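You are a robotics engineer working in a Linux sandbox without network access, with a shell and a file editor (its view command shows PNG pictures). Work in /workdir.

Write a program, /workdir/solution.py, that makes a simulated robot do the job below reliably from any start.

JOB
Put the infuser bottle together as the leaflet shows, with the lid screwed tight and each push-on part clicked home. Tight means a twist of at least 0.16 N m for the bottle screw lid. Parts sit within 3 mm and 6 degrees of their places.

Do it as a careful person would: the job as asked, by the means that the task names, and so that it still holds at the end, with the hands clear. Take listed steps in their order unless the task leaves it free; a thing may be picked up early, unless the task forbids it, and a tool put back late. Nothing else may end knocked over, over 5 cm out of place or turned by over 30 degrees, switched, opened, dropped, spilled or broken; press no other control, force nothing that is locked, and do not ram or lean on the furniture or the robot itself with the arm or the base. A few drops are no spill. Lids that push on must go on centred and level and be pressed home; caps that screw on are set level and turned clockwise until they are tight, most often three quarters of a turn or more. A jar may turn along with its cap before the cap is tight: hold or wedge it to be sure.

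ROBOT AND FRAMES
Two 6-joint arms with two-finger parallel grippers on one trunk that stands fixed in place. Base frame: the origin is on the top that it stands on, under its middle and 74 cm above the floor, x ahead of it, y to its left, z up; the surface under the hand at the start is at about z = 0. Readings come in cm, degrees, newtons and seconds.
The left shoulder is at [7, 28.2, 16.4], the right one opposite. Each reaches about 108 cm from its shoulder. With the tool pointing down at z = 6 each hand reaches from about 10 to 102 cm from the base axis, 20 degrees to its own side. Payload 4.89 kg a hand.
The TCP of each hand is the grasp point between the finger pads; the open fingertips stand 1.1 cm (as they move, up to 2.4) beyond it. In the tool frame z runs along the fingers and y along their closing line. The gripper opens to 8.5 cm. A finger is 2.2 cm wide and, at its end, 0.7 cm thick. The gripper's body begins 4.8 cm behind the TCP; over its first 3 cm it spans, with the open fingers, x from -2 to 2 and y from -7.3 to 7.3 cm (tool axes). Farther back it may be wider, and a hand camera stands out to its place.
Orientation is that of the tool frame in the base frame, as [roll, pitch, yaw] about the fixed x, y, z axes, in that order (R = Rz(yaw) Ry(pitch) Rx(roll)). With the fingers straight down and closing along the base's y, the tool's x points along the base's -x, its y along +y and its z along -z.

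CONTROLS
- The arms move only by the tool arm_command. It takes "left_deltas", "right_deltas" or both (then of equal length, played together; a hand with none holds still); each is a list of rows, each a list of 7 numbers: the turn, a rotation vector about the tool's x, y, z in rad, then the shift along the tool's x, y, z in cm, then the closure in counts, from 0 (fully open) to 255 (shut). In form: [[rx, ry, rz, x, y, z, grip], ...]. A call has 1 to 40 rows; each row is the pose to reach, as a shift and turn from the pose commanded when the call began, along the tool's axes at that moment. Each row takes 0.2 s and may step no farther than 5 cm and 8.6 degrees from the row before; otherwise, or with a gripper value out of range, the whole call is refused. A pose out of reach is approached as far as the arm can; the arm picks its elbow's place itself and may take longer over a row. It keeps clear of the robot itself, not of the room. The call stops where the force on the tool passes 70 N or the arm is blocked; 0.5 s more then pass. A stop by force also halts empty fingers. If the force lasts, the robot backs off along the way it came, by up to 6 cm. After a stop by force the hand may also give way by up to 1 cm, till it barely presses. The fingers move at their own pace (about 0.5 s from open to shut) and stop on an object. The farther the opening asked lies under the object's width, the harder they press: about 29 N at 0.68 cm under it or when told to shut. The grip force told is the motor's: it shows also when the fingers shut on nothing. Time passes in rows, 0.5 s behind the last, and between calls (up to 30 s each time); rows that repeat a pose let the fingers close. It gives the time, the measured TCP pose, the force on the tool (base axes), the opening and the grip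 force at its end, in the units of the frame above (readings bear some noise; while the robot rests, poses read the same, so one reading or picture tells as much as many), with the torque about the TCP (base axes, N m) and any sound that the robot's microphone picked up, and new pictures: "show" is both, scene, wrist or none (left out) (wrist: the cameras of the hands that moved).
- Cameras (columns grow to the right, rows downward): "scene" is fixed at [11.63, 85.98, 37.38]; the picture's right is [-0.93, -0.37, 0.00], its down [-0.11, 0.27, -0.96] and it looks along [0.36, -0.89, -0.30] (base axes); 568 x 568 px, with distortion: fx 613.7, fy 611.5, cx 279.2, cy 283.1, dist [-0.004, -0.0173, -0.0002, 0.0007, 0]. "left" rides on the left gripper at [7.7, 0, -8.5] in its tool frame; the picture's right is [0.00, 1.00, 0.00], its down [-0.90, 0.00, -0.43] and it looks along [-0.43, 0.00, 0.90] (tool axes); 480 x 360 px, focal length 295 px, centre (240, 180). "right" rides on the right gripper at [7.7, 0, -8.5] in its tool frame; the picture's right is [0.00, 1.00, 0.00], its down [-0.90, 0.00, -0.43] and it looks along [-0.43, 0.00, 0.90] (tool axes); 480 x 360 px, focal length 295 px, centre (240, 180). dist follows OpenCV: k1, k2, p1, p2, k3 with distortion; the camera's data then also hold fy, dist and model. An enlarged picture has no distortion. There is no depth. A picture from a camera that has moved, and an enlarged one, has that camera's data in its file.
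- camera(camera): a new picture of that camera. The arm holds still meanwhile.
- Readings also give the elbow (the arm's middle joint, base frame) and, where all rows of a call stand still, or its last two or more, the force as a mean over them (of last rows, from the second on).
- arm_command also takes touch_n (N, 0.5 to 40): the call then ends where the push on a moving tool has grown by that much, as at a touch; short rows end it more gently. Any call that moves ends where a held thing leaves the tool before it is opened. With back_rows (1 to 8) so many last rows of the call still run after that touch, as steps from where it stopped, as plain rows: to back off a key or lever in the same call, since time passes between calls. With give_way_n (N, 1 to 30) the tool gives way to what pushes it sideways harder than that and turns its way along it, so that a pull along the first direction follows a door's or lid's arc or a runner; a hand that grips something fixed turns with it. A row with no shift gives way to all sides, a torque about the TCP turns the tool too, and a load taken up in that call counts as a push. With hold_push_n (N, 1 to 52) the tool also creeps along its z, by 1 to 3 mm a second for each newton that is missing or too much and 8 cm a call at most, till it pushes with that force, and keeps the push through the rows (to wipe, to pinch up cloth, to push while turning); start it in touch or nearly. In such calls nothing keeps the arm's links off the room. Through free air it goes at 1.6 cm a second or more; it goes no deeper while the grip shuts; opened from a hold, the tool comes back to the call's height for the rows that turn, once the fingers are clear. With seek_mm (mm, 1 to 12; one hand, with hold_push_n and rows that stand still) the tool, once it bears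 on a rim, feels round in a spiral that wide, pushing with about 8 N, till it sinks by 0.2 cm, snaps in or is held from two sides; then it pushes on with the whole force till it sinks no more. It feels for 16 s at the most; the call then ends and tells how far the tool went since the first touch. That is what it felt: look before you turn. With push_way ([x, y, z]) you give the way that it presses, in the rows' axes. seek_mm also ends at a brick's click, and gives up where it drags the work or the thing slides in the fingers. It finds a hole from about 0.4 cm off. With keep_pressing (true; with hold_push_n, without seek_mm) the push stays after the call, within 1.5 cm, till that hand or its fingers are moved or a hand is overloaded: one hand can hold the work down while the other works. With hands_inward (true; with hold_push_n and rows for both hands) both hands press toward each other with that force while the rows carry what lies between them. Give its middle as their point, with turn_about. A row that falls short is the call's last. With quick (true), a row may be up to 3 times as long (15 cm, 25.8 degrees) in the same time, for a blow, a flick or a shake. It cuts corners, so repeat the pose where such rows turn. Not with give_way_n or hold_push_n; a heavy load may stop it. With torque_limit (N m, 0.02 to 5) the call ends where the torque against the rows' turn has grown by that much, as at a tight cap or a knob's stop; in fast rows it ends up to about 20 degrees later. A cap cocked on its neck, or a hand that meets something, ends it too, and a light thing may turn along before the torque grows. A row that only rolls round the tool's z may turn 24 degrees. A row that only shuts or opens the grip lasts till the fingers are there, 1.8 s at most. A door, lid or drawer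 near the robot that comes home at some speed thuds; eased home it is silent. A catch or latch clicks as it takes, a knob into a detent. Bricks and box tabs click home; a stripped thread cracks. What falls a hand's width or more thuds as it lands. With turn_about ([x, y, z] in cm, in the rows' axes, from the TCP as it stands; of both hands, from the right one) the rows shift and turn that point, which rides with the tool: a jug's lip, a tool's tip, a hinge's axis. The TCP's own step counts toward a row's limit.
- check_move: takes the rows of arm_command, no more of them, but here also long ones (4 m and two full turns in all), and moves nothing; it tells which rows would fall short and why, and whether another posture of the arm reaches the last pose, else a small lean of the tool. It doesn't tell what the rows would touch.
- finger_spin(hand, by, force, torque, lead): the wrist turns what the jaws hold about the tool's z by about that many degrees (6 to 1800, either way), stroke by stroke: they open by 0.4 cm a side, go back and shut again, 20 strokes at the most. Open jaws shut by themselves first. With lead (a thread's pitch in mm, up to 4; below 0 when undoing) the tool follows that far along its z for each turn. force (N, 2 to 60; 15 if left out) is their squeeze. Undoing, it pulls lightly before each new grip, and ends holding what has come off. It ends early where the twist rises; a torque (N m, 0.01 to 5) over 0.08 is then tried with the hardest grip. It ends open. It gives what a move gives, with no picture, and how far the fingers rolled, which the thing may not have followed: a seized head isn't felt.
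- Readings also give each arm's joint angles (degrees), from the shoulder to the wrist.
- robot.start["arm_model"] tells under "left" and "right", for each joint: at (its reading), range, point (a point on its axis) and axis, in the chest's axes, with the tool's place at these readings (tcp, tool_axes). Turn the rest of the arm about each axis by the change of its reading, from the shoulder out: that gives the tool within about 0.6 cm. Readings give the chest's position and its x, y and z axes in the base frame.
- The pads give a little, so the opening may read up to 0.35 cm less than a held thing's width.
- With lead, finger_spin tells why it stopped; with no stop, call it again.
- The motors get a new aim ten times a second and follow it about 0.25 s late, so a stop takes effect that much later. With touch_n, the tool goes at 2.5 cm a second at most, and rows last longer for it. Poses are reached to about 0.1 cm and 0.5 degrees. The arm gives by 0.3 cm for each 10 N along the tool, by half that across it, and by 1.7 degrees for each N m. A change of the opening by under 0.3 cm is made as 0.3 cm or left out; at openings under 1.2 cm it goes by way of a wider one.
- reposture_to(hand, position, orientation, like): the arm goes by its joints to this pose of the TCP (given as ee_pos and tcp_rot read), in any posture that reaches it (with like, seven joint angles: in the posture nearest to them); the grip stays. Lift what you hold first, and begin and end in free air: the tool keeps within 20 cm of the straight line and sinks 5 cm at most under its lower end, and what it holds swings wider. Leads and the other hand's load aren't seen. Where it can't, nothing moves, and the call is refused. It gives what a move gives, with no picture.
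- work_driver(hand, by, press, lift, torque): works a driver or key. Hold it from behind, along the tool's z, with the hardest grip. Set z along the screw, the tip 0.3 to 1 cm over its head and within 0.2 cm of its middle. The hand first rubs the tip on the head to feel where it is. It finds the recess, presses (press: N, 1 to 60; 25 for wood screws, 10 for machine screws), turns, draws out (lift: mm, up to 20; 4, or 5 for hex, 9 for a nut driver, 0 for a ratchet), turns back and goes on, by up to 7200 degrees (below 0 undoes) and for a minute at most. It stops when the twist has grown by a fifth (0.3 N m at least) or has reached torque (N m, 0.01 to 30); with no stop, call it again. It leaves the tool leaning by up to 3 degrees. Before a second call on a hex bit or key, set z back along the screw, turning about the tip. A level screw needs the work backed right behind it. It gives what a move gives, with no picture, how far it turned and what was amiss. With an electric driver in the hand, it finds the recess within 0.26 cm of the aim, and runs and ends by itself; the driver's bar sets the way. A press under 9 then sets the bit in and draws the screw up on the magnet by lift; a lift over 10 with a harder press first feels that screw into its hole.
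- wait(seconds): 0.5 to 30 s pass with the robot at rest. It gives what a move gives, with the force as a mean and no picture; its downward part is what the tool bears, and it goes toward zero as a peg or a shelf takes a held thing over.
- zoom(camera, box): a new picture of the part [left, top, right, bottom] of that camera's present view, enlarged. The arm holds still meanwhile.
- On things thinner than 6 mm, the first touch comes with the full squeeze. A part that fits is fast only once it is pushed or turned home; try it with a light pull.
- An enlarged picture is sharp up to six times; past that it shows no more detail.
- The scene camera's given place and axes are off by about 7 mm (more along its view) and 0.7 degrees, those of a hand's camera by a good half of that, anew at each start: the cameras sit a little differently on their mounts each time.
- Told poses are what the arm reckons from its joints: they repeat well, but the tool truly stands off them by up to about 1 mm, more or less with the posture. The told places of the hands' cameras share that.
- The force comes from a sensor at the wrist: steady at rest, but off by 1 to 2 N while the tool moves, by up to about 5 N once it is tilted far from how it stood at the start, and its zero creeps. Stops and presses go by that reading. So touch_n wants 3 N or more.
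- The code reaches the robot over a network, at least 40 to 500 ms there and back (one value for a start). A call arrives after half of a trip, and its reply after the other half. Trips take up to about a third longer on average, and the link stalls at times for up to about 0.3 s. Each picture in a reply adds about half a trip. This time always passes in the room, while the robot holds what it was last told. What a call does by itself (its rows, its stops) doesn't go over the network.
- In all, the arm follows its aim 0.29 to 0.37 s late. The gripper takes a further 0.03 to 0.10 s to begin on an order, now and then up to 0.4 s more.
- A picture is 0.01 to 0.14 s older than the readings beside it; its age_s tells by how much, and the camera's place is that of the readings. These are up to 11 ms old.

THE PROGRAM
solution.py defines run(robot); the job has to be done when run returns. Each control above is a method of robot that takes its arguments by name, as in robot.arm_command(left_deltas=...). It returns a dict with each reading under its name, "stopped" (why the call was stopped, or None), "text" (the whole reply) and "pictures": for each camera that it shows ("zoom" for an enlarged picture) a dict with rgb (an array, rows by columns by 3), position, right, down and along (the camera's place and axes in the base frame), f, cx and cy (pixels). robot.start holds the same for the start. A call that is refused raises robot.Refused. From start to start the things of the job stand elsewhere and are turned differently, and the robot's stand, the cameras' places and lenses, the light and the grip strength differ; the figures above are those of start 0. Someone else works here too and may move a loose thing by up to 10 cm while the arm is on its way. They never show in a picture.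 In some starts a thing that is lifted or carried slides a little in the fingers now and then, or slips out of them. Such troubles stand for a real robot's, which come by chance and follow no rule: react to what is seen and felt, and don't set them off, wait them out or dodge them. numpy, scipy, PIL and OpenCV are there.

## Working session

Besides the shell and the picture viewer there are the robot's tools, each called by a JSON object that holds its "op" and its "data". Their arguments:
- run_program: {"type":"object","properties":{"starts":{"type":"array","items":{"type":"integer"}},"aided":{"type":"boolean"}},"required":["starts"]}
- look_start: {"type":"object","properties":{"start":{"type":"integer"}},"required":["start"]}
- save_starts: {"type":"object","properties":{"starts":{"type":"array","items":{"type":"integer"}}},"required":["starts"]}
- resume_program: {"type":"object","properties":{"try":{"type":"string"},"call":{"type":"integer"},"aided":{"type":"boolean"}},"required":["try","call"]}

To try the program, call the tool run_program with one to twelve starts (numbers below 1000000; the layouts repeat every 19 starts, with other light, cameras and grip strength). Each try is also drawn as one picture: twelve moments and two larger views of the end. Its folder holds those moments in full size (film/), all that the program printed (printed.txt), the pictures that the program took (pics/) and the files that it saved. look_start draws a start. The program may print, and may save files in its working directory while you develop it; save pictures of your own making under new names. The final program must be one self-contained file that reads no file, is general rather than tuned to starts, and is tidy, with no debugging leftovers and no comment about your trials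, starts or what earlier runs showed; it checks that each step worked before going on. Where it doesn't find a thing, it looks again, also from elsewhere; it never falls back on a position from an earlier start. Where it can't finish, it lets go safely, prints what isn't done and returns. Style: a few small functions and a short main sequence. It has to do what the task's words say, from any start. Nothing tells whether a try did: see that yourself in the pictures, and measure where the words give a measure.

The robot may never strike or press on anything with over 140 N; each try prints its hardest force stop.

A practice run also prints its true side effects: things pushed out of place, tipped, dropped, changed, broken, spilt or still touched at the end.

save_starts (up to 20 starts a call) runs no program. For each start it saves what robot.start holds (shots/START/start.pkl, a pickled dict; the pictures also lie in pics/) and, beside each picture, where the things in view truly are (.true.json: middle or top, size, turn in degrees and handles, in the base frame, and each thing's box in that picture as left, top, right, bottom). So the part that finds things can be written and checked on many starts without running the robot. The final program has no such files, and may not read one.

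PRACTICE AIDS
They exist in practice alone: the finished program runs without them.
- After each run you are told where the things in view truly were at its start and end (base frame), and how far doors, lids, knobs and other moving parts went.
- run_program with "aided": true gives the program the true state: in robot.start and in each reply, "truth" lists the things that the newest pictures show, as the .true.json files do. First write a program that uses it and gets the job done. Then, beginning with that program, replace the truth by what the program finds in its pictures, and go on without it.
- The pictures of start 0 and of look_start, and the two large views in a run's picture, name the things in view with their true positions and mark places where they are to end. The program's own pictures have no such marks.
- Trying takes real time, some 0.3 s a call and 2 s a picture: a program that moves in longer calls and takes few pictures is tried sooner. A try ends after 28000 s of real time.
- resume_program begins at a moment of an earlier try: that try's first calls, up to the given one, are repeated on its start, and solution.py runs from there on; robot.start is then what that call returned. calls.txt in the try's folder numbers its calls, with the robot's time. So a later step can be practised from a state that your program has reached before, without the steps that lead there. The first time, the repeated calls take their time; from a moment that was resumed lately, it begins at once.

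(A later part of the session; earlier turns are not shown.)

```bash
cd /workdir && cat src/1_kit.py src/2_sight.py
```

```text
"""Assembles the infuser bottle. Lengths are in cm, angles in degrees, forces in N."""
from collections import Counter
from itertools import islice, product

import cv2
import numpy as np
from scipy.ndimage import gaussian_filter1d
from scipy.optimize import least_squares
from scipy.spatial import ConvexHull
from scipy.spatial.distance import cdist
from scipy.spatial.transform import Rotation

UP = np.array([0.0, 0.0, 1.0])
BOARD_TOP = 0.9


class Trouble(Exception):
    """A step did not work out."""


def first(count, results):
    """The first so many results that are not empty."""
    return list(islice(filter(None, results), count))


def unit(v):
    return v / np.linalg.norm(v, axis=-1, keepdims=True)


def turn(vector):
    return cv2.Rodrigues(np.array(vector, float))[0]


def rotation_vector(R):
    return Rotation.from_matrix(R).as_rotvec()


def angle(a, b):
    return np.degrees(np.arccos(np.clip(a @ b, -1, 1)))


def swing(a, b):
    """The shortest rotation that takes direction a to direction b."""
    normal = np.cross(a, b) + [1e-9, 0, 0]
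    return turn(unit(normal) * np.radians(angle(a, b)))


def heading(yaw, tilt=90.0):
    yaw, tilt = np.radians([yaw, tilt])
    return np.array([np.cos(yaw) * np.sin(tilt), np.sin(yaw) * np.sin(tilt), np.cos(tilt)])


def azimuth(v):
    return np.degrees(np.arctan2(v[1], v[0]))


def wrapped(degrees):
    return (degrees + 180) % 360 - 180


def pointing(yaw, lean=0.0):
    """Tool axes with the fingers down, then leaning toward the direction yaw. At no lean the camera is behind."""
    return Rotation.from_euler('ZY', [yaw, 180 - lean], degrees=True).as_matrix()


class Pose:
    """Where a round part is: its middle and the direction from its foot to its top."""

    def __init__(self, middle, axis=UP):
        self.middle, self.axis = np.array(middle, float), unit(np.array(axis, float))
        self.frame = swing(UP, self.axis)
        self.tilt = angle(UP, self.axis)

    def moved(self, R, shift):
        return Pose(R @ self.middle + shift, R @ self.axis)


class Part:
    """A solid of revolution, given by its cross-section as (radius, height) corners."""

    def __init__(self, name, colour, *corners):
        self.name, self.colour = name, colour
        self.radius, self.height = np.max(corners, axis=0)
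        self.section = np.array(corners, float) - [0, self.height / 2]
        self.size = np.hypot(self.radius, self.height / 2)
        self.solid = np.zeros((int(self.height * 50) + 4, int(self.radius * 50) + 3), np.uint8)
        cv2.fillPoly(self.solid, [np.int32(np.round(np.array(corners) * 50 + [0, 1]))], 1)
        self.solid = cv2.erode(self.solid, np.ones((3, 3)))
        self.sides = list(zip(self.section, np.roll(self.section, -1, axis=0)))
        self.grain = self.size / 24
        self.skin = np.vstack([circle(r, z, self.grain)[0] for a, b in self.sides
                               for r, z in np.linspace(a, b, int(np.linalg.norm(b - a) / self.grain) + 2)])
        self.pose, self.yaw = None, 0.0

    def rests(self):
        """The ways it can lie on a flat top, as (tilt, height of its middle)."""
        outline = np.vstack([self.section, self.section * [-1, 1]])
        hull = ConvexHull(outline)
        return sorted((np.degrees(np.arccos(-nz)), -offset) for (nr, nz, offset), ends
                      in zip(hull.equations, outline[hull.simplices])
                      if nr > -1e-6 and np.ptp(ends, axis=0).max() > max(0.45, self.radius / 4, self.height / 5))

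    def contains(self, points):
        local = (points - self.pose.middle) @ self.pose.frame
        r, z = np.hypot(local[..., 0], local[..., 1]), local[..., 2] + self.height / 2
        rows, columns = self.solid.shape
        return self.solid[np.clip(z * 50 + 1.5, 0, rows - 1).astype(int),
                          np.minimum(r * 50 + 0.5, columns - 1).astype(int)] > 0

    def distance(self, points):
        """How far the points are from the cylinder that encloses the part."""
        local = (points - self.pose.middle) @ self.pose.frame
        return outside(np.hypot(local[:, 0], local[:, 1]) - self.radius, np.abs(local[:, 2]) - self.height / 2)

    def girth(self, height):
        return np.nonzero(self.solid[int(height * 50) + 1])[0].max() / 25 + 0.04

    def surface(self, pose):
        return self.skin @ pose.frame.T + pose.middle

    def at(self, height, pose=None):
        """The point of its axis that lies so far from its foot."""
        pose = pose or self.pose
        return pose.middle + pose.axis * (height - self.height / 2)


def circle(radius, z, spacing):
    """Points round the z axis, and their outward directions."""
    a = np.linspace(0, 2 * np.pi, int(2 * np.pi * radius / spacing) + 1, endpoint=False)
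    outward = np.column_stack([np.cos(a), np.sin(a), 0 * a])
    return outward * radius + UP * z, outward


def outside(*gaps):
    """Distance from a box-like solid, given how far a point lies beyond each of its faces."""
    gaps = np.array(gaps)
    return np.linalg.norm(np.maximum(gaps, 0), axis=0) + np.minimum(gaps.max(axis=0), 0)


BOOT = Part('boot', 'purple', (0, 0), (2.9, 0), (2.98, .1), (2.98, 2.36), (2.78, 2.36), (2.62, 2.22), (2.62, .4),
            (0, .4))
BODY = Part('body', 'pink', (0, 0), (2.5, 0), (2.6, .1), (2.6, 12.72), (2.18, 12.72), (2.18, 15), (1.97, 15),
            (1.97, 12.5), (2.33, 12.5), (2.33, .4), (0, .4))
SLEEVE = Part('sleeve', 'green', (2.65, 0), (2.96, 0), (2.96, 4.96), (2.65, 4.96))
LOOP = Part('carry loop', 'purple', (2.29, 0), (2.8, 0), (2.8, .6), (2.39, .6), (2.29, .5))
BASKET = Part('basket', 'green', (0, 0), (1.7, 0), (1.8, .15), (1.8, 8.48), (2.2, 8.48), (2.2, 8.76), (1.83, 8.76),
              (1.83, 9.7), (1.65, 9.7), (1.54, 9.58), (1.54, .43), (0, .43))
STICK = Part('ice stick', 'blue', (0, 0), (1, 0), (1.1, .15), (1.1, 7.68), (.88, 7.68), (.79, 7.6), (.79, 7.02),
             (0, 7.02))
STOPPER = Part('stopper', 'white', (0, 0), (.62, 0), (.73, .1), (.73, .56), (1.1, .56), (1.1, .79), (.6, .79),
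               (.6, 1.88), (.5, 1.99), (0, 1.99))
STRAINER = Part('strainer', 'orange', (1.25, 0), (1.45, 0), (1.45, .56), (1.85, .56), (1.85, .76), (.5, .76),
                (.5, 1.61), (.4, 1.71), (0, 1.71), (0, .5), (1.25, .5))
RING = Part('seal ring', 'white', (1.89, 0), (2.22, 0), (2.22, .47), (1.97, .47), (1.89, .4))
LID = Part('lid', 'purple', (2.3, 0), (2.76, 0), (2.76, 4.69), (.7, 4.69), (.58, 4.58), (.58, 4.03), (2.3, 4.03))
SPOUT = Part('spout', 'white', (.34, 0), (.55, 0), (.55, .64), (1.15, .64), (1.15, .86), (.72, .86), (.72, 2.62),
             (.66, 2.69), (.34, 2.69))
CAP = Part('cap', 'green', (.75, 0), (1.15, 0), (1.15, 2.07), (.95, 2.28), (0, 2.28), (0, 1.8), (.75, 1.8))
PARTS = [BOOT, BODY, SLEEVE, LOOP, BASKET, STICK, STOPPER, STRAINER, RING, LID, SPOUT, CAP]


# ---------------------------------------------------------------- seeing

HUES = {'green': (60, 150), 'blue': (185, 235), 'purple': (250, 300), 'orange': (5, 34), 'wood': (15, 50)}


class View:
    """A picture from a hand's camera, with the hand as it stood."""

    def __init__(self, arm, picture):
        self.arm, self.p, self.R, self.width = arm, arm.p, arm.R, arm.width
        self.f, self.centre = picture['f'], np.array([picture['cx'], picture['cy']]) - 0.5
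        self.log = np.log(cv2.GaussianBlur(np.float32(picture['rgb']), (0, 0), 0.7) + 8)
        chroma = self.log - self.log[..., 1:2]
        grey = (np.abs(chroma).max(axis=2) < 0.25) & (self.log[..., 1] > 4.2)
        if grey.mean() > 0.1:
            self.log -= np.median(chroma[grey], axis=0)
        self.masks = {}

    @property
    def eye(self):
        return self.p + self.R @ self.arm.eye

    def project(self, points):
        local = (points - self.eye) @ self.R @ self.arm.lens
        return self.centre + self.f * local[..., :2] / np.maximum(local[..., 2:], 0.1)

    def scale(self, point):
        """Pixels to the centimetre at that point."""
        return self.f / max((point - self.eye) @ self.R @ self.arm.lens[:, 2], 1)

    def ground(self, pixel, z):
        """The point at height z that the pixel shows."""
        ray = self.R @ self.arm.lens @ [*(pixel - self.centre), self.f]
        return self.eye + ray * (z - self.eye[2]) / min(ray[2], -1e-3)

    def shows(self, points):
        """Which points lie within the picture and not behind the fingers."""
        pixels = self.project(points)
        within = ((pixels > 1) & (pixels < np.array(self.log.shape[1::-1]) - 2)).all(axis=1)
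        local = (points - self.p) @ self.R
        ray = self.arm.eye - local
        share = (np.linspace(-1.2, 1.2, 7)[:, None] - local[:, 0]) / ray[:, 0]
        _, y, z = (local + share[..., None] * ray).T
        back, out = fingertip(self.width) - z, np.abs(y) - self.width / 2
        finger = (back > -0.08) & (out > -0.08) & (out < np.interp(back, [0.3, 0.6, 3, 5], [0.8, 1.5, 1.6, 4]))
        return within & ~(((finger | (z < -4.5) & (np.abs(y) < 7)) & (share.T > 0) & (share.T < 1)).any(axis=1))

    def mask(self, colour):
        """The pixels that have this colour."""
        if colour not in self.masks:
            red, green, blue = cv2.split(self.log)
            hue, strength, _ = cv2.split(cv2.cvtColor(np.exp(self.log) / 255, cv2.COLOR_RGB2HSV))
            if colour == 'pink':
                found = ((red + blue) / 2 - green > 0.045) & (strength < 0.4) & (green > 3.9)
            elif colour == 'grey':
                found = (strength < 0.2) & (green > 3.7)
            elif colour == 'white':
                small = cv2.resize(np.uint8(self.log * 40), None, fx=60 / self.f, fy=60 / self.f)
                around = cv2.resize(cv2.medianBlur(small, 13), green.shape[::-1]) / 40
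                found = (strength < 0.25) & (blue - around[..., 2] > 0.14)
            else:
                low, high = HUES[colour]
                found = (hue > low) & (hue < high) & (strength > (0.68 if colour == 'orange' else 0.3))
            self.masks[colour] = np.float32(found)
        return self.masks[colour]


def fingertip(width):
    """How far the fingertips stand beyond the TCP at this opening."""
    return np.sqrt(5.715 ** 2 - (width / 2 - 0.6) ** 2) - 3.265


def sample(image, pixels):
    return cv2.remap(image, np.float32(pixels), None, cv2.INTER_LINEAR, borderMode=cv2.BORDER_REPLICATE)


def hidden(points, eye, part):
    """Which points the part hides from the eye."""
    rays = unit(eye - points)
    nearest = ((part.pose.middle - points) * rays).sum(axis=1)
    miss = np.linalg.norm(points + rays * nearest[:, None] - part.pose.middle, axis=1)
    result = (miss < part.size) & (nearest > -part.size)
    steps = np.maximum(nearest[result, None] + np.arange(-part.size, part.size, 0.1), 0.05)
    result[result] = part.contains(points[result, None] + rays[result, None] * steps[..., None]).any(axis=1)
    return result


def edges(part, view):
    """Points on the edges and outlines of the part that the view shows, their directions and weights."""
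    eye = (view.eye - part.pose.middle) @ part.pose.frame
    normals = unit(np.array([[b[1] - a[1], a[0] - b[0]] for a, b in part.sides]))
    pieces = []
    for (a, b), normal, before in zip(part.sides, normals, np.roll(normals, 1, axis=0)):
        if a[0] > 0:
            points, outward = circle(*a, part.grain)
            facing = sum(((outward * n[0] + UP * n[1]) * (eye - points)).sum(axis=1) > 0 for n in (normal, before))
            pieces.append((points, np.cross(UP, outward), np.array([0, 1, 0.4])[facing]))
        cosine = (normal @ a - normal[1] * eye[2]) / max(normal[0] * np.hypot(*eye[:2]), 1e-6)
        if normal[0] > 0.1 and abs(cosine) < 1:
            line = np.linspace(a, b, int(np.linalg.norm(b - a) / part.grain) + 3)[1:-1]
            for side in (-1, 1):
                outward = heading(azimuth(eye) + side * np.degrees(np.arccos(cosine)))
                plane = np.array([outward, UP])
                pieces.append((line @ plane, np.tile(unit(b - a) @ plane, (len(line), 1)), np.ones(len(line))))
    points, tangents, weights = (np.concatenate(column) for column in zip(*pieces))
    points, tangents = points @ part.pose.frame.T + part.pose.middle, tangents @ part.pose.frame.T
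    keep = (weights > 0) & view.shows(points)
    for other in PARTS:
        if other.pose and (other is part or other is not BODY):
            keep[keep] = ~hidden(points[keep], view.eye, other)
    return points[keep], tangents[keep], weights[keep]


def evidence(part, view, reach):
    """Across each expected edge: how much the picture looks like one, and how a pose change moves it."""
    points, tangents, weights = edges(part, view)
    if len(points) < 20:
        return None
    scale = view.scale(part.pose.middle)
    pixels = view.project(points)
    along = unit(view.project(points + 0.01 * tangents) - pixels)
    across = along[:, ::-1] * [-1, 1]
    gradient = np.stack([((view.project(points + 0.01 * e) - pixels) * across).sum(axis=1) * 100 / scale
                         for e in np.eye(3)], axis=1)
    motion = np.hstack([gradient, np.cross(points - part.pose.middle, gradient)])
    step = reach / 30 * scale
    spots = pixels[:, None] + across[:, None] * np.arange(-30, 31)[:, None] * step
    blur = max(0.8, step)
    image, offset = cv2.GaussianBlur(view.log, (0, 0), blur), across[:, None] * blur * 1.5
    contrast = np.linalg.norm(sample(image, spots + offset) - sample(image, spots - offset), axis=2)
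    strength = contrast ** 2 / (contrast ** 2 + 0.12 ** 2)
    peaks = contrast >= cv2.dilate(contrast, np.ones((1, 2 * int(blur / step) + 1)))
    if part.colour != 'pink':
        mask = view.mask('grey' if part.colour == 'white' else part.colour)
        strength *= np.maximum(sample(mask, spots + offset * 1.5), sample(mask, spots - offset * 1.5))
    return strength * peaks, motion, weights / weights.sum(), np.full(len(points), 1 / scale)


def fit(part, views, doubt):
    """Moves the part's pose onto the edges in the views and returns the share of them that is found.

    The rows of doubt are the shifts and turns (rad) by which the pose may be off.
    """
    doubt = np.array(doubt, float)
    start, change = part.pose, np.zeros(len(doubt))
    spread = np.linalg.norm(doubt * np.repeat([1, part.size], 3), axis=1).max()
    draws = np.random.default_rng(0).normal(size=(900, len(doubt)))
    draws[0] = 0
    for share in (1, 0.5, 0.2, 0.08, 0):
        reach = max(2.5 * spread * share, 0.25)
        tables = [table for table in (evidence(part, view, reach) for view in views) if table]
        if not tables:
            part.pose = start
            return 0.0
        peaks, motion, weights, pixel = (np.concatenate(column) for column in zip(*tables))
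        motion, offsets = motion @ doubt.T, np.linspace(-reach, reach, 61)
        step = np.zeros(len(doubt))
        if spread * share > 0.03:
            near = cv2.GaussianBlur(peaks, (15, 1), 2.5)[::3]
            columns = np.clip(draws * share @ motion[::3].T / reach * 30 + 30.5, 0, 60).astype(int)
            votes = np.minimum(near[np.arange(len(near)), columns], 0.16) @ weights[::3]
            step = draws[np.argmax(votes * (1 - 0.01 * ((change + draws * share) ** 2).sum(axis=1)))] * share
        for width in np.geomspace(reach / 8, reach / 16, 6):
            width = np.maximum(width, 0.8 * pixel)[:, None]
            match = peaks * np.exp(-0.5 * ((offsets - (motion @ step)[:, None]) / width) ** 2)
            found = match.max(axis=1)
            target = match @ offsets / (match.sum(axis=1) + 1e-9)
            weighted = motion.T * weights * found * 10 / width[:, 0] ** 2
            step = np.linalg.solve(weighted @ motion + np.eye(len(doubt)), weighted @ target - change)
        change += step
        part.pose = Pose(start.middle + change @ doubt[:, :3], turn(change @ doubt[:, 3:]) @ start.axis)
    return found @ weights / len(tables)


def loosely(side, height, tilt):
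    """Doubt about a pose: to the sides, in height and in its direction."""
    return np.diag([side, side, height, *np.radians([tilt] * 3)])


def fit_mount(arm, views):
    """Finds how the camera sits on the hand from views of the boot on the board; tells whether they agree."""
    guess, sightings = BOOT.pose, []
    for view in views:
        BOOT.pose = guess
        if fit(BOOT, [view], loosely(0.5, 0.5, 0)) > 0.3:
            sightings.append((view, (BOOT.pose.middle - view.eye) @ view.R @ arm.lens))

    def misses(x):
        middle, result = np.array([*x[6:], BOARD_TOP + BOOT.height / 2]), [x[:3] / 0.4, x[3:6] / 0.01]
        for view, seen in sightings:
            miss = ((middle - view.p) @ view.R - arm.eye - x[:3]) @ arm.lens @ turn(x[3:6]) - seen
            result.append((miss - 0.75 * unit(seen) * (miss @ unit(seen))) / 0.025)
        return np.concatenate(result)

    best = least_squares(misses, [0] * 6 + [*guess.middle[:2]], loss='soft_l1', x_scale='jac')
    BOOT.pose = Pose([*best.x[6:], BOARD_TOP + BOOT.height / 2])
    arm.eye, arm.lens = arm.eye + best.x[:3], arm.lens @ turn(best.x[3:6])
    return len(sightings) >= 4 and np.abs(best.fun).max() < 5
```

```bash
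cd /workdir && cat src/3_find.py src/4_arm.py
```

```text
def likeness(part, pose, view, reach):
    """How well the part's colour fills its outline and stops there, at the best place within reach of the pose."""
    cell = view.scale(pose.middle) * part.grain * 1.1
    centre, half, margin = view.project(pose.middle), 32, int(reach / part.grain / 1.1)
    dots = np.round((view.project(part.surface(pose)) - centre) / cell).astype(int)
    shape = np.zeros((2 * half + 1, 2 * half + 1), np.float32)
    shape[tuple(np.clip(dots + half, 0, 2 * half).T[::-1])] = 1
    rim = cv2.dilate(shape, np.ones((2 * max(2, int(0.3 / part.grain)) + 1,) * 2)) - shape
    steps = np.arange(-half - margin, half + margin + 1) * cell
    patch = cv2.remap(view.mask(part.colour), *np.float32(np.meshgrid(steps + centre[0], steps + centre[1])),
                      cv2.INTER_LINEAR)
    scores = cv2.matchTemplate(patch, shape / shape.sum() - rim / rim.sum(), cv2.TM_CCORR)
    _, score, _, spot = cv2.minMaxLoc(scores)
    return score, Pose(view.ground(centre + (np.array(spot) - margin) * cell, pose.middle[2]), pose.axis)


def guesses(part, views, rests, top):
    """Resting poses in which the part would explain a patch of its colour, the likeliest first."""
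    found = []
    for view in views:
        _, _, stats, centres = cv2.connectedComponentsWithStats(np.uint8(view.mask(part.colour)))
        for (*_, width, height, area), centre in zip(stats[1:], centres[1:]):
            spot = view.ground(centre, part.height / 2 + BOARD_TOP)
            scale = view.scale(spot)
            extent = max(width, height) / scale
            if area / scale ** 2 < 0.5 * part.radius * part.height or not part.size < extent < 6 * part.size + 8:
                continue
            if not top.could_hold(spot):
                continue
            for tilt, rise in rests:
                middle = view.ground(centre, top.height(spot) + rise)
                yaws = range(0, 360, 15 if part.size > 4 else 30) if 1 < tilt < 179 else [0]
                tries = [likeness(part, Pose(middle, heading(yaw, tilt)), view, 0.5 + max(extent / 2 - part.radius, 0))
                         for yaw in yaws]
                found += sorted(tries, key=lambda t: -t[0])[:4]
    distinct = []
    for score, pose in sorted(found, key=lambda t: -t[0]):
        if score > 0.3 and not any(np.linalg.norm(pose.middle - other.middle) < 1 and angle(pose.axis, other.axis) < 25
                                   for other in distinct):
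            distinct.append(pose)
    return distinct


def recognise(part, views, rests, top):
    """Gives the part the pose that explains the views best, and returns how well it does."""
    best = 0.0, None
    for part.pose in guesses(part, views, rests, top)[:8]:
        showing = [view for view in views if view.shows(part.surface(part.pose)[::99]).mean() > 0.8]
        taken = [other for other in PARTS if other is not part and other.pose and other.colour == part.colour]
        if showing and not any(other.distance(part.pose.middle[None])[0] < 0 for other in taken):
            score = fit(part, showing, loosely(0.4, 0.4, 7 if 1 < part.pose.tilt < 179 else 3))
            score *= np.mean([likeness(part, part.pose, view, 0.3)[0] for view in showing])
            best = max(best, (score, part.pose), key=lambda t: t[0])
    part.pose = best[1]
    return best[0]


def handle_direction(views):
    """The direction in which the carry loop's handle stands out."""
    bend = np.radians(np.arange(-90, 91, 15))
    centres = np.array([(x, 0, 0.1) for x in (3.1, 3.4, 3.7, 4) * 2 + (4.35,) * len(bend)])
    outward = np.array([(0, 1, 0)] * 4 + [(0, -1, 0)] * 4 + [(np.cos(a), np.sin(a), 0) for a in bend])
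    shape = np.vstack([centres + outward * radius for radius in (0.95, 1.25, 0.65, 1.55)])
    signs = np.repeat([1, 1, -1, -1], len(centres))
    yaws = np.arange(-180, 180, 0.5)
    points = np.vstack([shape @ (LOOP.pose.frame @ turn(UP * a)).T for a in np.radians(yaws)]) + LOOP.pose.middle
    votes = np.zeros(len(yaws))
    for view in views:
        purple = sample(view.mask('purple'), view.project(points).reshape(len(yaws), -1, 2))
        votes += (purple - 0.5) * view.shows(points).reshape(purple.shape) @ signs
    return yaws[np.argmax(gaussian_filter1d(votes, 3, mode='wrap'))]


class Worktop:
    """The board, the low fittings on it, and the leaflet, tumblers and wall round it."""

    def __init__(self, views):
        x, y = np.meshgrid(np.arange(6, 62, 0.25), np.arange(-60, 60, 0.25), indexing='ij')
        points = np.column_stack([x.ravel(), y.ravel(), np.full(x.size, BOARD_TOP)])
        seen, grey, wood = np.zeros((3, *x.shape))
        for view in views:
            shown, pixels = view.shows(points).reshape(x.shape), view.project(points).reshape(*x.shape, 2)
            seen += shown
            grey += shown * sample(view.mask('grey'), pixels)
            wood += shown * sample(view.mask('wood'), pixels)
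        plain = np.float32((grey - wood) / np.maximum(seen, 1))
        sums = cv2.boxFilter(plain, -1, (305, 121), borderType=cv2.BORDER_CONSTANT)
        self.centre = points[np.argmax(sums), :2]
        self.fittings = points[(wood > 0.45 * seen).ravel() & (self.beyond(points) < -1)]

    def beyond(self, points):
        """How far the points lie outside the board's outline."""
        return outside(*(np.abs(points[..., :2] - self.centre) - [15, 38]).T)

    def height(self, point):
        return BOARD_TOP if self.beyond(point) < 0 else 0.0

    def distance(self, points):
        """How far the points are above the top, and how far from the leaflet, the tumblers and the wall."""
        ahead, aside, z = points[:, 0] - self.centre[0], np.abs(points[:, 1] - self.centre[1]), points[:, 2]
        leaflet = outside((17.6 - ahead) * 0.83 + z * 0.56, aside - 27, z - 26.5)
        tumblers = outside(17 - ahead, 42 - aside, z - 9.5)
        below = np.minimum(z, outside(self.beyond(points), z - BOARD_TOP))
        return below, np.min([leaflet, tumblers, 37 - ahead], axis=0)

    def could_hold(self, point):
        ahead, aside = point[0] - self.centre[0], abs(point[1] - self.centre[1])
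        return point[0] > 0 and ahead < 36 and aside < 65 and (ahead < 17.6 or 21 < aside < 43)


# ---------------------------------------------------------------- moving

JOINTS = [0, 1, 3, 4, 5, 6]


def hand_balls(width):
    """Balls (x, y, z, radius) in the tool's frame that make up the hand at this opening."""
    tip, half = fingertip(width), width / 2
    side = [(x, half + 0.35, tip - 0.35, 0.35) for x in (-0.75, 0, 0.75)]
    side += [(x, half + 0.65, tip - back, 0.75) for x in (-0.4, 0.4) for back in (1.3, 2.3, 3.3)]
    side += [(0, half + 1.2, tip - 4.3, 1.4), (0, half + 2.3, tip - 5.2, 1.4), (0, 1.8, -7, 2),
             (0, 4.2 + half / 2, -5.4 - half / 5, 1.5), (0, 5.2 + half / 5, -6.4 - half / 2, 1.6),
             (7.75, 1.1, -10.15, 2.3), (5, 0, -11.5, 2), (-4.1, 0.8, -10.3, 2.1)]
    return np.vstack([side, np.multiply(side, [1, -1, 1, 1]), [(0, 0, z, 3.9) for z in range(-9, -24, -3)]])


class Arm:
    """An arm with its gripper and camera, and the part that it holds."""

    def __init__(self, robot, side):
        start, model = robot.start, robot.start['arm_model'][side]
        chest, origin = np.array(start['chest axes']), start['chest position']
        self.robot, self.side, self.sign = robot, side, 1 if side == 'left' else -1
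        self.zero, self.limits, points, axes = (np.array(model[k])[JOINTS] for k in ('at', 'range', 'point', 'axis'))
        self.points, self.axes = points @ chest + origin, unit(axes @ chest)
        self.tcp, self.tool = model['tcp'] @ chest + origin, (model['tool_axes'] @ chest).T
        self.limits[[2, 4], 0], self.limits[2, 1] = 10, 160
        self.load, self.held, self.steadying, self.clicks = None, None, False, 0
        self.home = np.array([44, 42 * self.sign, 30])
        self.parked = self.balls(self.inverse(self.home, pointing(0)), 8.5)
        self.read(start)
        camera = start['pictures'][side]
        self.opening, self.f, self.eye = self.width, camera['f'], (camera['position'] - self.p) @ self.R
        self.lens = self.R.T @ np.column_stack([camera[key] for key in ('right', 'down', 'along')])

    def read(self, reply):
        self.p, self.joints, self.width, self.moment = (
            np.array(reply[f'{self.side}_{key}']) for key in ('ee_pos', 'joint angles', 'width', 'moment'))
        self.R = Rotation.from_euler('xyz', reply[f'{self.side}_tcp_rot'], degrees=True).as_matrix()
        self.joints, self.stopped = self.joints[JOINTS], reply['stopped']
        self.clicks += 'snap' in str(reply.get('heard'))
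        if self.load:
            self.load.pose = self.held.moved(self.R, self.p)

    def hold(self, part):
        """Notes that the part, where it is now, moves with the hand."""
        self.load, self.held = part, part.pose.moved(self.R.T, -self.p @ self.R)

    def lose_load(self):
        part, self.load = self.load, None
        part.pose = None
        raise Trouble(f'the {part.name} slipped out of the fingers')

    def forward(self, joints):
        """The tool's pose, and the joints' points and axes, at these joint angles."""
        R, shift, points, axes = np.eye(3), np.zeros(3), [], []
        for point, axis, change in zip(self.points, self.axes, np.radians(joints - self.zero)):
            points.append(R @ point + shift)
            axes.append(R @ axis)
            R = R @ turn(axis * change)
            shift = points[-1] - R @ point
        return R @ self.tcp + shift, R @ self.tool, np.array(points), np.array(axes)

    def inverse(self, p, R):
        """The joint angles for this pose of the tool, or None."""
        wrist = (p - 24 * R[:, 2] - self.points[0])[:2]
        swivel = -self.sign * azimuth(wrist) - np.degrees(np.arcsin(min(13.3 / np.linalg.norm(wrist), 1)))
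        joints = np.array([swivel, 0, 100, 100, 90, 0])
        for _ in range(30):
            now, axes_now, points, axes = self.forward(joints)
            error = np.r_[(p - now) / 30, rotation_vector(R @ axes_now.T)]
            if np.abs(error).max() < 1e-3:
                joints[5] = wrapped(joints[5])
                within = (joints > self.limits[:, 0] + 2) & (joints < self.limits[:, 1] - 2)
                return joints if within.all() and abs(joints[0] - swivel) < 25 else None
            jacobian = np.hstack([np.cross(axes, now - points) / 30, axes])
            change = np.linalg.solve(jacobian @ jacobian.T + 1e-4 * np.eye(6), jacobian @ error)
            joints += np.degrees(change) * min(1, 0.6 / np.abs(change).max())
        return None

    def through(self, stops):
        """Joint angles a row apart that lead through the stops; none if a stop is out of reach."""
        if any(joints is None for joints in stops):
            return []
        path = []
        for a, b in zip(stops, stops[1:]):
            places = [self.forward(joints)[0] for joints in np.linspace(a, b, 9)]
            turned = np.linalg.norm((b - a) @ self.forward((a + b) / 2)[3])
            rows = max(2 * np.linalg.norm(np.diff(places, axis=0), axis=1).max(), turned / 6, *np.abs(b - a) / 6)
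            path += list(np.linspace(a, b, int(rows + 0.9) + 1)[1:])
        return path or stops[-1:]

    def hand(self, p, R, width):
        """The balls of the hand and the points of its load, with the tool in this pose."""
        balls = hand_balls(width)
        if self.load:
            balls = np.vstack([balls, np.pad(self.load.surface(self.held)[::37], ((0, 0), (0, 1)))])
        return np.column_stack([balls[:, :3] @ R.T + p, balls[:, 3]])

    def balls(self, joints, width):
        """The balls of the hand, its load and the arm's links at these joint angles."""
        p, R, points, _ = self.forward(joints)
        bends = [points[0] - 8 * UP, *points[:2], points[2] + points[1] - points[0], *points[2:]]
        links = np.vstack([np.linspace(a, b, int(np.linalg.norm(b - a) / 5) + 2) for a, b in zip(bends, bends[1:])])
        return np.vstack([self.hand(p, R, width), np.pad(links, ((0, 0), (0, 1)), constant_values=5.5)])

    def rows(self, poses):
        grip = int(np.clip(round(255 * (1 - self.opening / 8.5)), 0, 255))
        rows, last = [], np.zeros(3)
        for p, R in poses:
            short = rotation_vector(self.R.T @ R)
            last = min(short, short - 2 * np.pi * unit(short + 1e-9), key=lambda v: np.linalg.norm(v - last))
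            rows.append([*last.tolist(), *((p - self.p) @ self.R).tolist(), grip])
        return {f'{self.side}_deltas': rows}

    def allows(self, poses):
        """Whether the robot can take the tool through these poses."""
        reply = self.robot.check_move(**self.rows(poses[::-1][::len(poses) // 20 + 1][::-1]))
        return not reply.get(f'{self.side} hand would fall short')

    def follow(self, poses, **options):
        """Takes the tool through the poses; tells why, if it was stopped on the way."""
        for first in range(0, len(poses), 40):
            self.read(self.robot.arm_command(**self.rows(poses[first:first + 40]), **options))
            if self.load not in (None, RING) and self.width < self.opening + 0.12:
                self.lose_load()
            if self.stopped:
                break
        return self.stopped

    def line(self, p, R, step=3.0):
        shift, rotation = p - self.p, rotation_vector(R @ self.R.T)
        count = int(max(np.linalg.norm(shift) / step, np.degrees(np.linalg.norm(rotation)) / 7)) + 1
        return [(self.p + shift * k, turn(rotation * k) @ self.R) for k in np.linspace(0, 1, count + 1)[1:]]

    def go(self, p, R):
        """Moves straight to the pose and settles exactly there."""
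        for _ in range(3):
            self.follow(self.line(p, R) + [(p, R)])
            if np.linalg.norm(self.p - p) < 0.04:
                return
        if np.linalg.norm(self.p - p) > 0.5:
            raise Trouble(f'the {self.side} arm was held up: {self.stopped}')

    def feel(self, p, step):
        """Moves toward the point until the tool touches something; tells by how much it fell short."""
        self.follow(self.line(p, self.R, step), touch_n=4)
        return np.linalg.norm(p - self.p)

    def back_off(self, distance):
        self.go(self.p - self.R[:, 2] * distance, self.R)

    def lift(self, distance):
        self.go(self.p + UP * distance, self.R)

    def stay(self, rows, **options):
        self.follow([(self.p, self.R)] * rows, **options)

    def grip(self, *openings):
        for self.opening in openings:
            self.stay(3)

    def view(self, point=None, size=0.0):
        """A picture from this hand's camera: all of it, or enlarged to show so much round the point."""
        centre, half = np.array([240, 180]), 180
        if size:
            seen = ((point - self.p) @ self.R - self.eye) @ self.lens
            half = np.clip(self.f * size / max(seen[2], 1), 30, 180)
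            centre = centre + self.f * seen[:2] / max(seen[2], 1)
        size = np.array([half * 8 / 3, half * 2])
        corner = np.clip(centre - size / 2, 0, [480, 360] - size)
        reply = self.robot.zoom(camera=self.side, box=[int(v) for v in (*corner, *corner + size)])
        return View(self, reply['pictures']['zoom'])
```

```bash
cd /workdir && cat src/5_bench.py
```

```text
class Bench:
    """Both arms, what stands round them, and the parts that are on the bottle so far."""

    def __init__(self, robot):
        self.arms, self.top, self.bottle = [Arm(robot, 'left'), Arm(robot, 'right')], None, [BOOT]
        self.random = np.random.default_rng(0)

    def other(self, arm):
        return self.arms[arm is self.arms[0]]

    def clearance(self, arm, joints, width, touch=(), alone=False):
        """The room that the arm has at these joint angles; alone, with the other arm parked.

        The fingers may touch the given parts, and their tips and the load may come close to the top.
        """
        if joints is None:
            return -np.inf
        balls, other = arm.balls(joints, width), self.other(arm)
        points, radii = balls[:, :3], balls[:, 3]
        others = other.parked if alone else other.balls(other.joints, other.width)
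        gaps = [(cdist(points, others[:, :3]) - others[:, 3]).min(axis=1)]
        gaps += [part.distance(points) + 99 * (part in touch) * (radii < 1.6)
                 for part in PARTS if part.pose and part is not arm.load]
        if self.top:
            below, around = self.top.distance(points)
            gaps += [around, radii + (below - radii) * np.where(radii < 1, 10, 1)]
        return (np.min(gaps, axis=0) - radii).min()

    def route(self, arm, p, R):
        """Poses that lead to this one well clear of everything, or None."""
        last, width = arm.inverse(p, R), max(arm.width, arm.opening)
        if last is None:
            return None
        needed = min(1.7, *(self.clearance(arm, joints, width) for joints in (arm.joints, last))) - 0.2
        heights = (0, 12, 17, 22, 27, 33)[int(np.linalg.norm(p - arm.p) > 12):]
        for retreat, height in product((0, 7), heights):
            ends = [(q - S[:, 2] * retreat, S) for q, S in ((arm.p, arm.R), (p, R))]
            raised = [(q + UP * max(0, height - (arm.hand(q, S, width) @ [0, 0, 1, -1]).min()), S) for q, S in ends]
            path = arm.through([arm.joints, *(arm.inverse(*pose) for pose in (ends[0], *raised, ends[1])), last])
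            if path and all(self.clearance(arm, joints, width) > needed for joints in path):
                poses = [arm.forward(joints)[:2] for joints in path[:-1]] + [(p, R)]
                return poses if arm.allows(poses) else None
        return None

    def travel(self, arm, p, R):
        """Takes the tool to the pose if there is a clear way; tells whether there was."""
        for _ in range(3):
            poses = self.route(arm, p, R)
            if poses is None:
                return False
            if not arm.follow(poses + [(p, R)]):
                return True
        raise Trouble(f'the {arm.side} arm was held up: {arm.stopped}')

    def park(self, arm):
        places = arm.home + np.array([[0, 0, 0], [-4, -6 * arm.sign, 4], [2, 6 * arm.sign, 8]])
        if np.linalg.norm(arm.p - arm.home) > 2 and not any(self.travel(arm, p, pointing(0)) for p in places):
            raise Trouble(f'the {arm.side} arm has no clear way back')

    def view_from(self, arm, p, R, point, size):
        """A view of the point with the tool in this pose; None if it can't go there."""
        if self.clearance(arm, arm.inverse(p, R), arm.opening) > 1.5 and self.travel(arm, p, R):
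            return arm.view(point, size)
        return None

    def look(self, arm, point, R, direction, distance, size=0.0):
        """A view of the point from so far, along a direction in the tool's frame; None if the hand can't go there."""
        p = point - R @ (unit(np.array(direction, float)) * distance + arm.eye)
        return self.view_from(arm, p, R, point, size)

    def look_round(self, arm, part, p, R, count):
        """So many views of the part from beside this pose of the tool, and one from the pose, where the tool stays."""
        tall = part.pose.tilt < 25 and part.height > 4 * part.radius
        subject = (part.at(part.height - 1), part.radius + 1.8) if tall else (part.pose.middle, part.size + 1)
        shifts = ([-6, 0, -2], [-2, 6, -2], [-2, -6, -2], [3, 0, -5])
        views = first(count, (self.view_from(arm, p + R @ shift, R, *subject) for shift in shifts))
        if not self.travel(arm, p, R):
            raise Trouble(f'the {arm.side} arm has no clear way to the {part.name}')
        return views + [arm.view(*subject)]

    def survey(self, stations):
        """Wide views from both hands, at stations (x, y toward the hand's side, lean)."""
        views = []
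        for arm in self.arms:
            self.park(self.other(arm))
            arm.grip(8.5)
            views += [arm.view() for x, y, lean in stations
                      if self.travel(arm, np.array([x, y * arm.sign, 33]), pointing(0, lean))]
        self.park(arm)
        return views

    def calibrate(self, arm):
        self.park(self.other(arm))
        views = [self.look(arm, BOOT.pose.middle, pointing(yaw * arm.sign), [-back, side, 1], distance, 4.5)
                 for yaw, back, side, distance in ((-100, .2, .35, 22), (-100, .6, -.35, 36), (0, .2, 0, 38),
                                                   (0, .6, 0, 24), (50, .2, -.35, 22), (50, .6, .25, 25))]
        return [fit_mount(arm, [view for view in views if view]) for _ in range(3)][-1]
```

```bash
cd /workdir && cat -n src/6_steps.py | sed -n 1,260p
```

```text
     1	
     2	
     3	# ---------------------------------------------------------------- finding
     4	
     5	NEAR_STATIONS = ((39, 33, 0), (39, 11, 0), (31, 11, -20), (33, 33, -20))
     6	FAR_STATIONS = ((42, 52, 0), (32, 52, -15), (48, 22, 0), (30, 0, -30), (30, 22, -30))
     7	
     8	
     9	def identify(bench, part, views, margin=0.7):
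    10	    """Finds the part in the views, taking it to stand unless it lies by that margin; tells whether they show it."""
    11	    rests = [rest for rest in part.rests() if rest[0] < 179 or part not in (SLEEVE, LOOP, RING)]
    12	    standing, pose = recognise(part, views, rests[:1], bench.top), part.pose
    13	    lying = recognise(part, views, rests[1:], bench.top)
    14	    if standing > margin * lying:
    15	        part.pose = pose
    16	    if max(standing, lying) < 0.12:
    17	        part.pose = None
    18	    elif part is LOOP:
    19	        part.yaw = handle_direction(views)
    20	    return part.pose is not None
    21	
    22	
    23	def look_again(bench, part, close):
    24	    """Looks from two sides at where the part was, closely or widely; tells whether the part is there."""
    25	    last = part.pose
    26	    arm = bench.arms[int(last.middle[1] < 0)]
    27	    distance, size = (17 + 1.5 * part.size, 1.2 * part.size + 1.5) if close else (42, 0)
    28	    bench.park(bench.other(arm))
    29	    arm.opening = 8.5
    30	    views = first(2, (bench.look(arm, last.middle, pointing(azimuth(last.axis) + yaw), [-0.4, 0, 1], distance, size)
    31	                      for yaw in (90, 270, 45, 225, 135, 315, 0, 180)))
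    32	    found = identify(bench, part, views, 0.85 if close else 0.7)
    33	    part.pose = part.pose or last
    34	    return found
    35	
    36	
    37	def search(bench, part):
    38	    """Looks for a part that is not where it was expected: round about there, and then everywhere."""
    39	    print(f'looking for the {part.name}')
    40	    if not (part.pose and look_again(bench, part, close=False)):
    41	        if not any(identify(bench, part, bench.survey(stations)) for stations in (NEAR_STATIONS, FAR_STATIONS)):
    42	            raise Trouble(f'the {part.name} is not to be seen')
    43	    look_again(bench, part, close=True)
    44	
    45	
    46	def take_stock(bench):
    47	    """Finds the board and the parts, and how the cameras sit on the hands."""
    48	    views = bench.survey(NEAR_STATIONS)
    49	    bench.top = Worktop(views)
    50	    for part in (BOOT, BODY):
    51	        if not identify(bench, part, views):
    52	            search(bench, part)
    53	    for arm in bench.arms[::-1]:
    54	        if not bench.calibrate(arm):
    55	            search(bench, BOOT)
    56	            if not bench.calibrate(arm):
    57	                raise Trouble(f'the views of the {arm.side} camera do not agree')
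    58	    for part in PARTS[1:]:
    59	        identify(bench, part, views)
    60	
    61	
    62	# ---------------------------------------------------------------- handling
    63	
    64	class Step:
    65	    """How a part is held and where it goes. Heights count from the part's foot, seat and rim from the boot's.
    66	
    67	    guide: the part on the bottle that it is centred on; tips, width, aside: the usual grip, from above;
    68	    flanks: heights for a grip that leans; rim: the height that the fingertips can't pass when it is to drop in;
    69	    enter, squeeze, release: the fingers' openings; press: their opening for pressing on its top.
    70	    """
    71	
    72	    def __init__(self, part, guide, seat, tips, width, flanks=None, aside=0.0, rim=None, clicks=False,
    73	                 enter=None, squeeze=None, release=None, press=0.0):
    74	        self.part, self.guide, self.seat, self.tips, self.width = part, guide, seat, tips, width
    75	        self.flanks, self.aside, self.rim, self.clicks = flanks or [part.height / 2], aside, rim, clicks
    76	        self.enter, self.squeeze = enter or width + 1.2, squeeze or [max(width - 1, 0)]
    77	        self.release, self.press = release or [width + 0.8], press
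    78	        self.lean = 30 if part is LOOP else 8
    79	
    80	
    81	STEPS = [
    82	    Step(BODY, BOOT, seat=0.4, tips=13.4, width=4.45, flanks=[10.5, 11.3, 9, 7.5, 14.2, 5.5], clicks=True, press=3.4),
    83	    Step(SLEEVE, BODY, seat=2.4, tips=3.7, width=0.57, aside=2.72, rim=15.4, press=5.35),
    84	    Step(LOOP, BODY, seat=13.1, tips=0.08, width=5.6, flanks=[0.45], press=4.7),
    85	    Step(BASKET, LOOP, seat=6.9, tips=8.85, width=3.63, flanks=[5.3, 4, 2.5], press=2.8),
    86	    Step(STICK, BASKET, seat=7.3, tips=7.15, width=2.2, flanks=[5, 6.5, 3.5], rim=16.7,
    87	         squeeze=[2.5, 1.75], release=[2.1, 2.4]),
    88	    Step(STOPPER, STICK, seat=14.46, tips=1.4, width=1.17, flanks=[0.68], rim=16.6, clicks=True,
    89	         squeeze=[1.5, 0.85], release=[1.7]),
    90	    Step(STRAINER, BASKET, seat=16.1, tips=1.05, width=0.99, flanks=[0.66], clicks=True),
    91	    Step(RING, STRAINER, seat=15.7, tips=0.15, width=1.95, rim=16.9, enter=1.25, squeeze=[1.95], release=[1.3],
    92	         press=3.85),
    93	    Step(LID, STRAINER, seat=13.9, tips=2.3, width=5.55, press=3.0),
    94	    Step(SPOUT, LID, seat=18.0, tips=1.4, width=1.41, flanks=[2.3], clicks=True),
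    95	    Step(CAP, SPOUT, seat=18.86, tips=1.3, width=2.3, clicks=True),
    96	]
    97	
    98	
    99	class Grasp:
   100	    """A way to take a part where it is: with this arm, the hand's yaw against the part, its lean, and a height."""
   101	
   102	    def __init__(self, step, arm, yaw, lean, height):
   103	        part, pose = step.part, step.part.pose
   104	        self.arm, self.style, self.usual = arm, (yaw, lean, height), pose.tilt < 25 and abs(lean) < step.lean
   105	        R = pointing(yaw + (azimuth(-pose.axis) if 25 <= pose.tilt < 165 else part.yaw), lean)
   106	        if pose.tilt < 25 and abs(lean) < 5:
   107	            R = pose.frame @ R
   108	            self.width, self.enter, self.squeeze = step.width, step.enter, step.squeeze
   109	            tips = part.at(step.tips) + R[:, 1] * step.aside
   110	        else:
   111	            self.width = part.girth(height)
   112	            self.enter, self.squeeze = self.width + 1.1, [self.width - (0.5 if part.size < 2 else 1)]
   113	            room = part.at(height)[2] - part.surface(pose)[:, 2].min() - 0.1
   114	            sine, cosine = abs(R[2, 0]) + 1e-6, -R[2, 2]
   115	            depth = min(0.15 * self.width + 0.08, room / (sine + cosine))
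   116	            raised = max(0, 1.1 - (room - depth * cosine) / sine)
   117	            tips = part.at(height) + R[:, 2] * depth + R[:, 0] * np.sign(R[2, 0]) * raised
   118	        self.p, self.R = tips - R[:, 2] * fingertip(self.width), R
   119	        self.above = self.p + R[:, 2] * min(((part.surface(pose) - self.p) @ R[:, 2]).min() - 5, -3)
   120	
   121	
   122	def grasp_styles(step):
   123	    """Lists of (yaw, lean, height, drawback) for the part as it lies, from the best kind to the last resort."""
   124	    part, tilt, heights = step.part, step.part.pose.tilt, step.flanks
   125	    if tilt >= 165:
   126	        return [[(yaw, lean, heights[0], 0) for yaw, lean in product(range(0, 360, 30), (-55, -45, -30))]]
   127	    if tilt >= 25:
   128	        return [[(yaw, lean * side, height, abs(tilt - lean - 45) / 10 + 0.4 * abs(height - heights[0]))
   129	                 for (yaw, side), lean, height in product(((0, 1), (180, -1)), leans, heights)]
   130	                for leans in ((62, 54, 45, 35, 25, 12, 0), (-15, -30, -45))]
   131	    yaws = [yaw for yaw in range(0, 360, 15) if part is not LOOP or abs(wrapped(2 * yaw)) <= 90]
   132	    return [[(yaw, lean, heights[0], 0) for yaw, lean in product(yaws, {slant, -slant})]
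   133	            for slant in (0, 4, 15, 25, 35, 45)]
   134	
   135	
   136	def plan_grasp(bench, step):
   137	    """The way to take the part that leaves most room."""
   138	    part, refused = step.part, Counter()
   139	    for styles in grasp_styles(step):
   140	        options = []
   141	        for (*style, drawback), arm in product(styles, bench.arms):
   142	            grasp = Grasp(step, arm, *style)
   143	            stops = [arm.inverse(p, grasp.R) for p in np.linspace(grasp.p, grasp.above, 3)]
   144	            room = min(bench.clearance(arm, joints, grasp.enter, [part], alone=True) for joints in stops)
   145	            if room > 0.05:
   146	                strain = np.abs(stops[0] - [25, 15, 115, 130, 90, 0]).max() / 60
   147	                options.append((drawback + strain - 4 * min(room, 1.5) + 0.3 * bench.random.random(), grasp))
   148	        for _, grasp in sorted(options, key=lambda option: option[0]):
   149	            arm, kind = grasp.arm, (grasp.arm, grasp.style[1])
   150	            if refused[kind] < 6:
   151	                bench.park(bench.other(arm))
   152	                arm.opening = grasp.enter
   153	                poses = bench.route(arm, grasp.above, grasp.R)
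   154	                if poses and arm.allows(poses + [(grasp.p + grasp.R[:, 2] * 0.3, grasp.R)]):
   155	                    return grasp
   156	                refused[kind] += 1
   157	    raise Trouble(f'no hand can get at the {part.name}')
   158	
   159	
   160	def approach(bench, step):
   161	    """Brings a hand over the part, sees exactly where the part is, and returns the way to take it."""
   162	    part = step.part
   163	    if not part.pose:
   164	        search(bench, part)
   165	    elif part.pose.tilt >= 25:
   166	        look_again(bench, part, close=True)
   167	    for _ in range(4):
   168	        grasp, expected = plan_grasp(bench, step), part.pose
   169	        views = bench.look_round(grasp.arm, part, grasp.above, grasp.R, 1)
   170	        fit(part, views, loosely(0.4, 0.3, 6))
   171	        if fit(part, views[-1:], loosely(0.03, 0.03, 0.3)) < 0.2:
   172	            part.pose = expected
   173	            search(bench, part)
   174	        elif np.linalg.norm(part.pose.middle - expected.middle) < 1.2 and angle(part.pose.axis, expected.axis) < 12:
   175	            fit(part, views, loosely(0.1, 0.1, 2))
   176	            if part.pose.tilt < 4:
   177	                part.pose = Pose(part.pose.middle)
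   178	                fit(part, views, loosely(0.1, 0.1, 0))
   179	            return Grasp(step, grasp.arm, *grasp.style)
   180	    raise Trouble(f'the {part.name} is not where it seemed to be')
   181	
   182	
   183	def pick(part, grasp):
   184	    """Closes the hand on the part and lifts it."""
   185	    arm = grasp.arm
   186	    arm.go(grasp.above + grasp.R[:, 2] * 2, grasp.R)
   187	    if arm.feel(grasp.p, 0.4) < 0.25:
   188	        arm.go(grasp.p, grasp.R)
   189	        arm.grip(*grasp.squeeze)
   190	        if abs(arm.width - grasp.width) < 0.3:
   191	            arm.hold(part)
   192	            arm.lift(4)
   193	            return
   194	        arm.grip(grasp.enter)
   195	    arm.go(grasp.above, grasp.R)
   196	    raise Trouble(f'the fingers missed the {part.name}')
   197	
   198	
   199	def check_load(arm):
   200	    """Sees how the part sits in the fingers, where it may have slid, and returns the view."""
   201	    part, pose, (x, y, z) = arm.load, arm.load.pose, arm.R.T
   202	    view = arm.view(pose.middle, 6 if part is LOOP else part.size + 1)
   203	    pivot = np.cross(y, pose.middle - arm.p - z * (fingertip(arm.width) - 0.4))
   204	    doubt = np.array([[*0.06 * x, 0, 0, 0], [*0.15 * z, 0, 0, 0], [*0.03 * pivot, *0.03 * y]])
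   205	    results = []
   206	    for scale in (1, 4):
   207	        part.pose = pose
   208	        results.append((fit(part, [view], [*doubt * scale, [*0.05 * y, 0, 0, 0]]) / scale ** 0.1, part.pose))
   209	    score, seen = max(results, key=lambda result: result[0])
   210	    if score < 0.15 and part is RING:
   211	        arm.lose_load()
   212	    slid = score > 0.15 and (np.linalg.norm(seen.middle - pose.middle) > 0.2 or angle(seen.axis, pose.axis) > 2.5)
   213	    part.pose = seen if slid else pose
   214	    arm.hold(part)
   215	    return view
   216	
   217	
   218	def placing(arm, pose, yaw=0.0):
   219	    """The tool's pose that puts the held part in that pose, turned by yaw from how the hand stands."""
   220	    R = turn(UP * np.radians(yaw)) @ swing(arm.load.pose.axis, pose.axis) @ arm.R
   221	    return pose.middle - R @ arm.held.middle, R
   222	
   223	
   224	def free_spots(bench, part):
   225	    """Places on the board with room round them, the nearer ones first."""
   226	    x, y = np.meshgrid(np.arange(-11, 9, 2), np.arange(-33, 34, 3))
   227	    spots = np.column_stack([x.ravel(), y.ravel(), 0 * x.ravel()]) + [*bench.top.centre, BOARD_TOP]
   228	    gaps = [other.distance(spots) - 3 - 5 * (other is BOOT) for other in PARTS if other.pose and other is not part]
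   229	    room = np.min(gaps + [cdist(spots, bench.top.fittings).min(axis=1), spots[:, 0] - 24], axis=0) - part.radius
   230	    return spots[np.argsort(np.linalg.norm(spots - part.pose.middle, axis=1) / 10 - np.minimum(room, 4))][:12]
   231	
   232	
   233	def put_down(bench, arm):
   234	    """Sets the held part on a free spot of the board, as nearly upright as the grip allows."""
   235	    part = arm.load
   236	    tipping = np.degrees(np.arctan2(part.section[:2, 0].max(), part.height / 2))
   237	    lying = [tilt for tilt, _ in part.rests() if tilt > 25]
   238	    for tilt, side in product([0, 0.3 * tipping, 0.6 * tipping, *lying], (90, -90)):
   239	        axis = heading(azimuth(arm.R[:, 1]) + side, tilt)
   240	        z, radius = arm.hand(*placing(arm, Pose([0, 0, 0], axis)), arm.width)[:, 2:].T
   241	        rise = 0.1 - (z - radius)[radius < 1].min()
   242	        if (z - radius)[radius >= 1].min() + rise < 0.9:
   243	            continue
   244	        for spot in free_spots(bench, part):
   245	            goals = [placing(arm, Pose(spot + UP * rise, axis), yaw) for yaw in range(0, 360, 20)]
   246	            rooms = [min(bench.clearance(arm, arm.inverse(p + shift, R), arm.width + 1.4)
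   247	                         for shift in (UP, -5 * R[:, 2])) for p, R in goals]
   248	            p, R = goals[np.argmax(rooms)]
   249	            if max(rooms) > 1 and bench.travel(arm, p + UP * 1.5, R):
   250	                return set_down(arm, Pose(spot + UP * rise, part.pose.axis), upright=tilt < tipping)
   251	    raise Trouble(f'there is no room to put the {part.name} down')
   252	
   253	
   254	def set_down(arm, pose, upright):
   255	    part = arm.load
   256	    check_load(arm)
   257	    p, R = placing(arm, pose)
   258	    arm.go(p + UP * 0.8, R)
   259	    arm.feel(p - UP * 0.6, 0.1)
   260	    let_go(arm, *([1.3] if part is RING and arm.width < 3 else arm.width + np.array([-0.1, 0.3, 1.4])))
```

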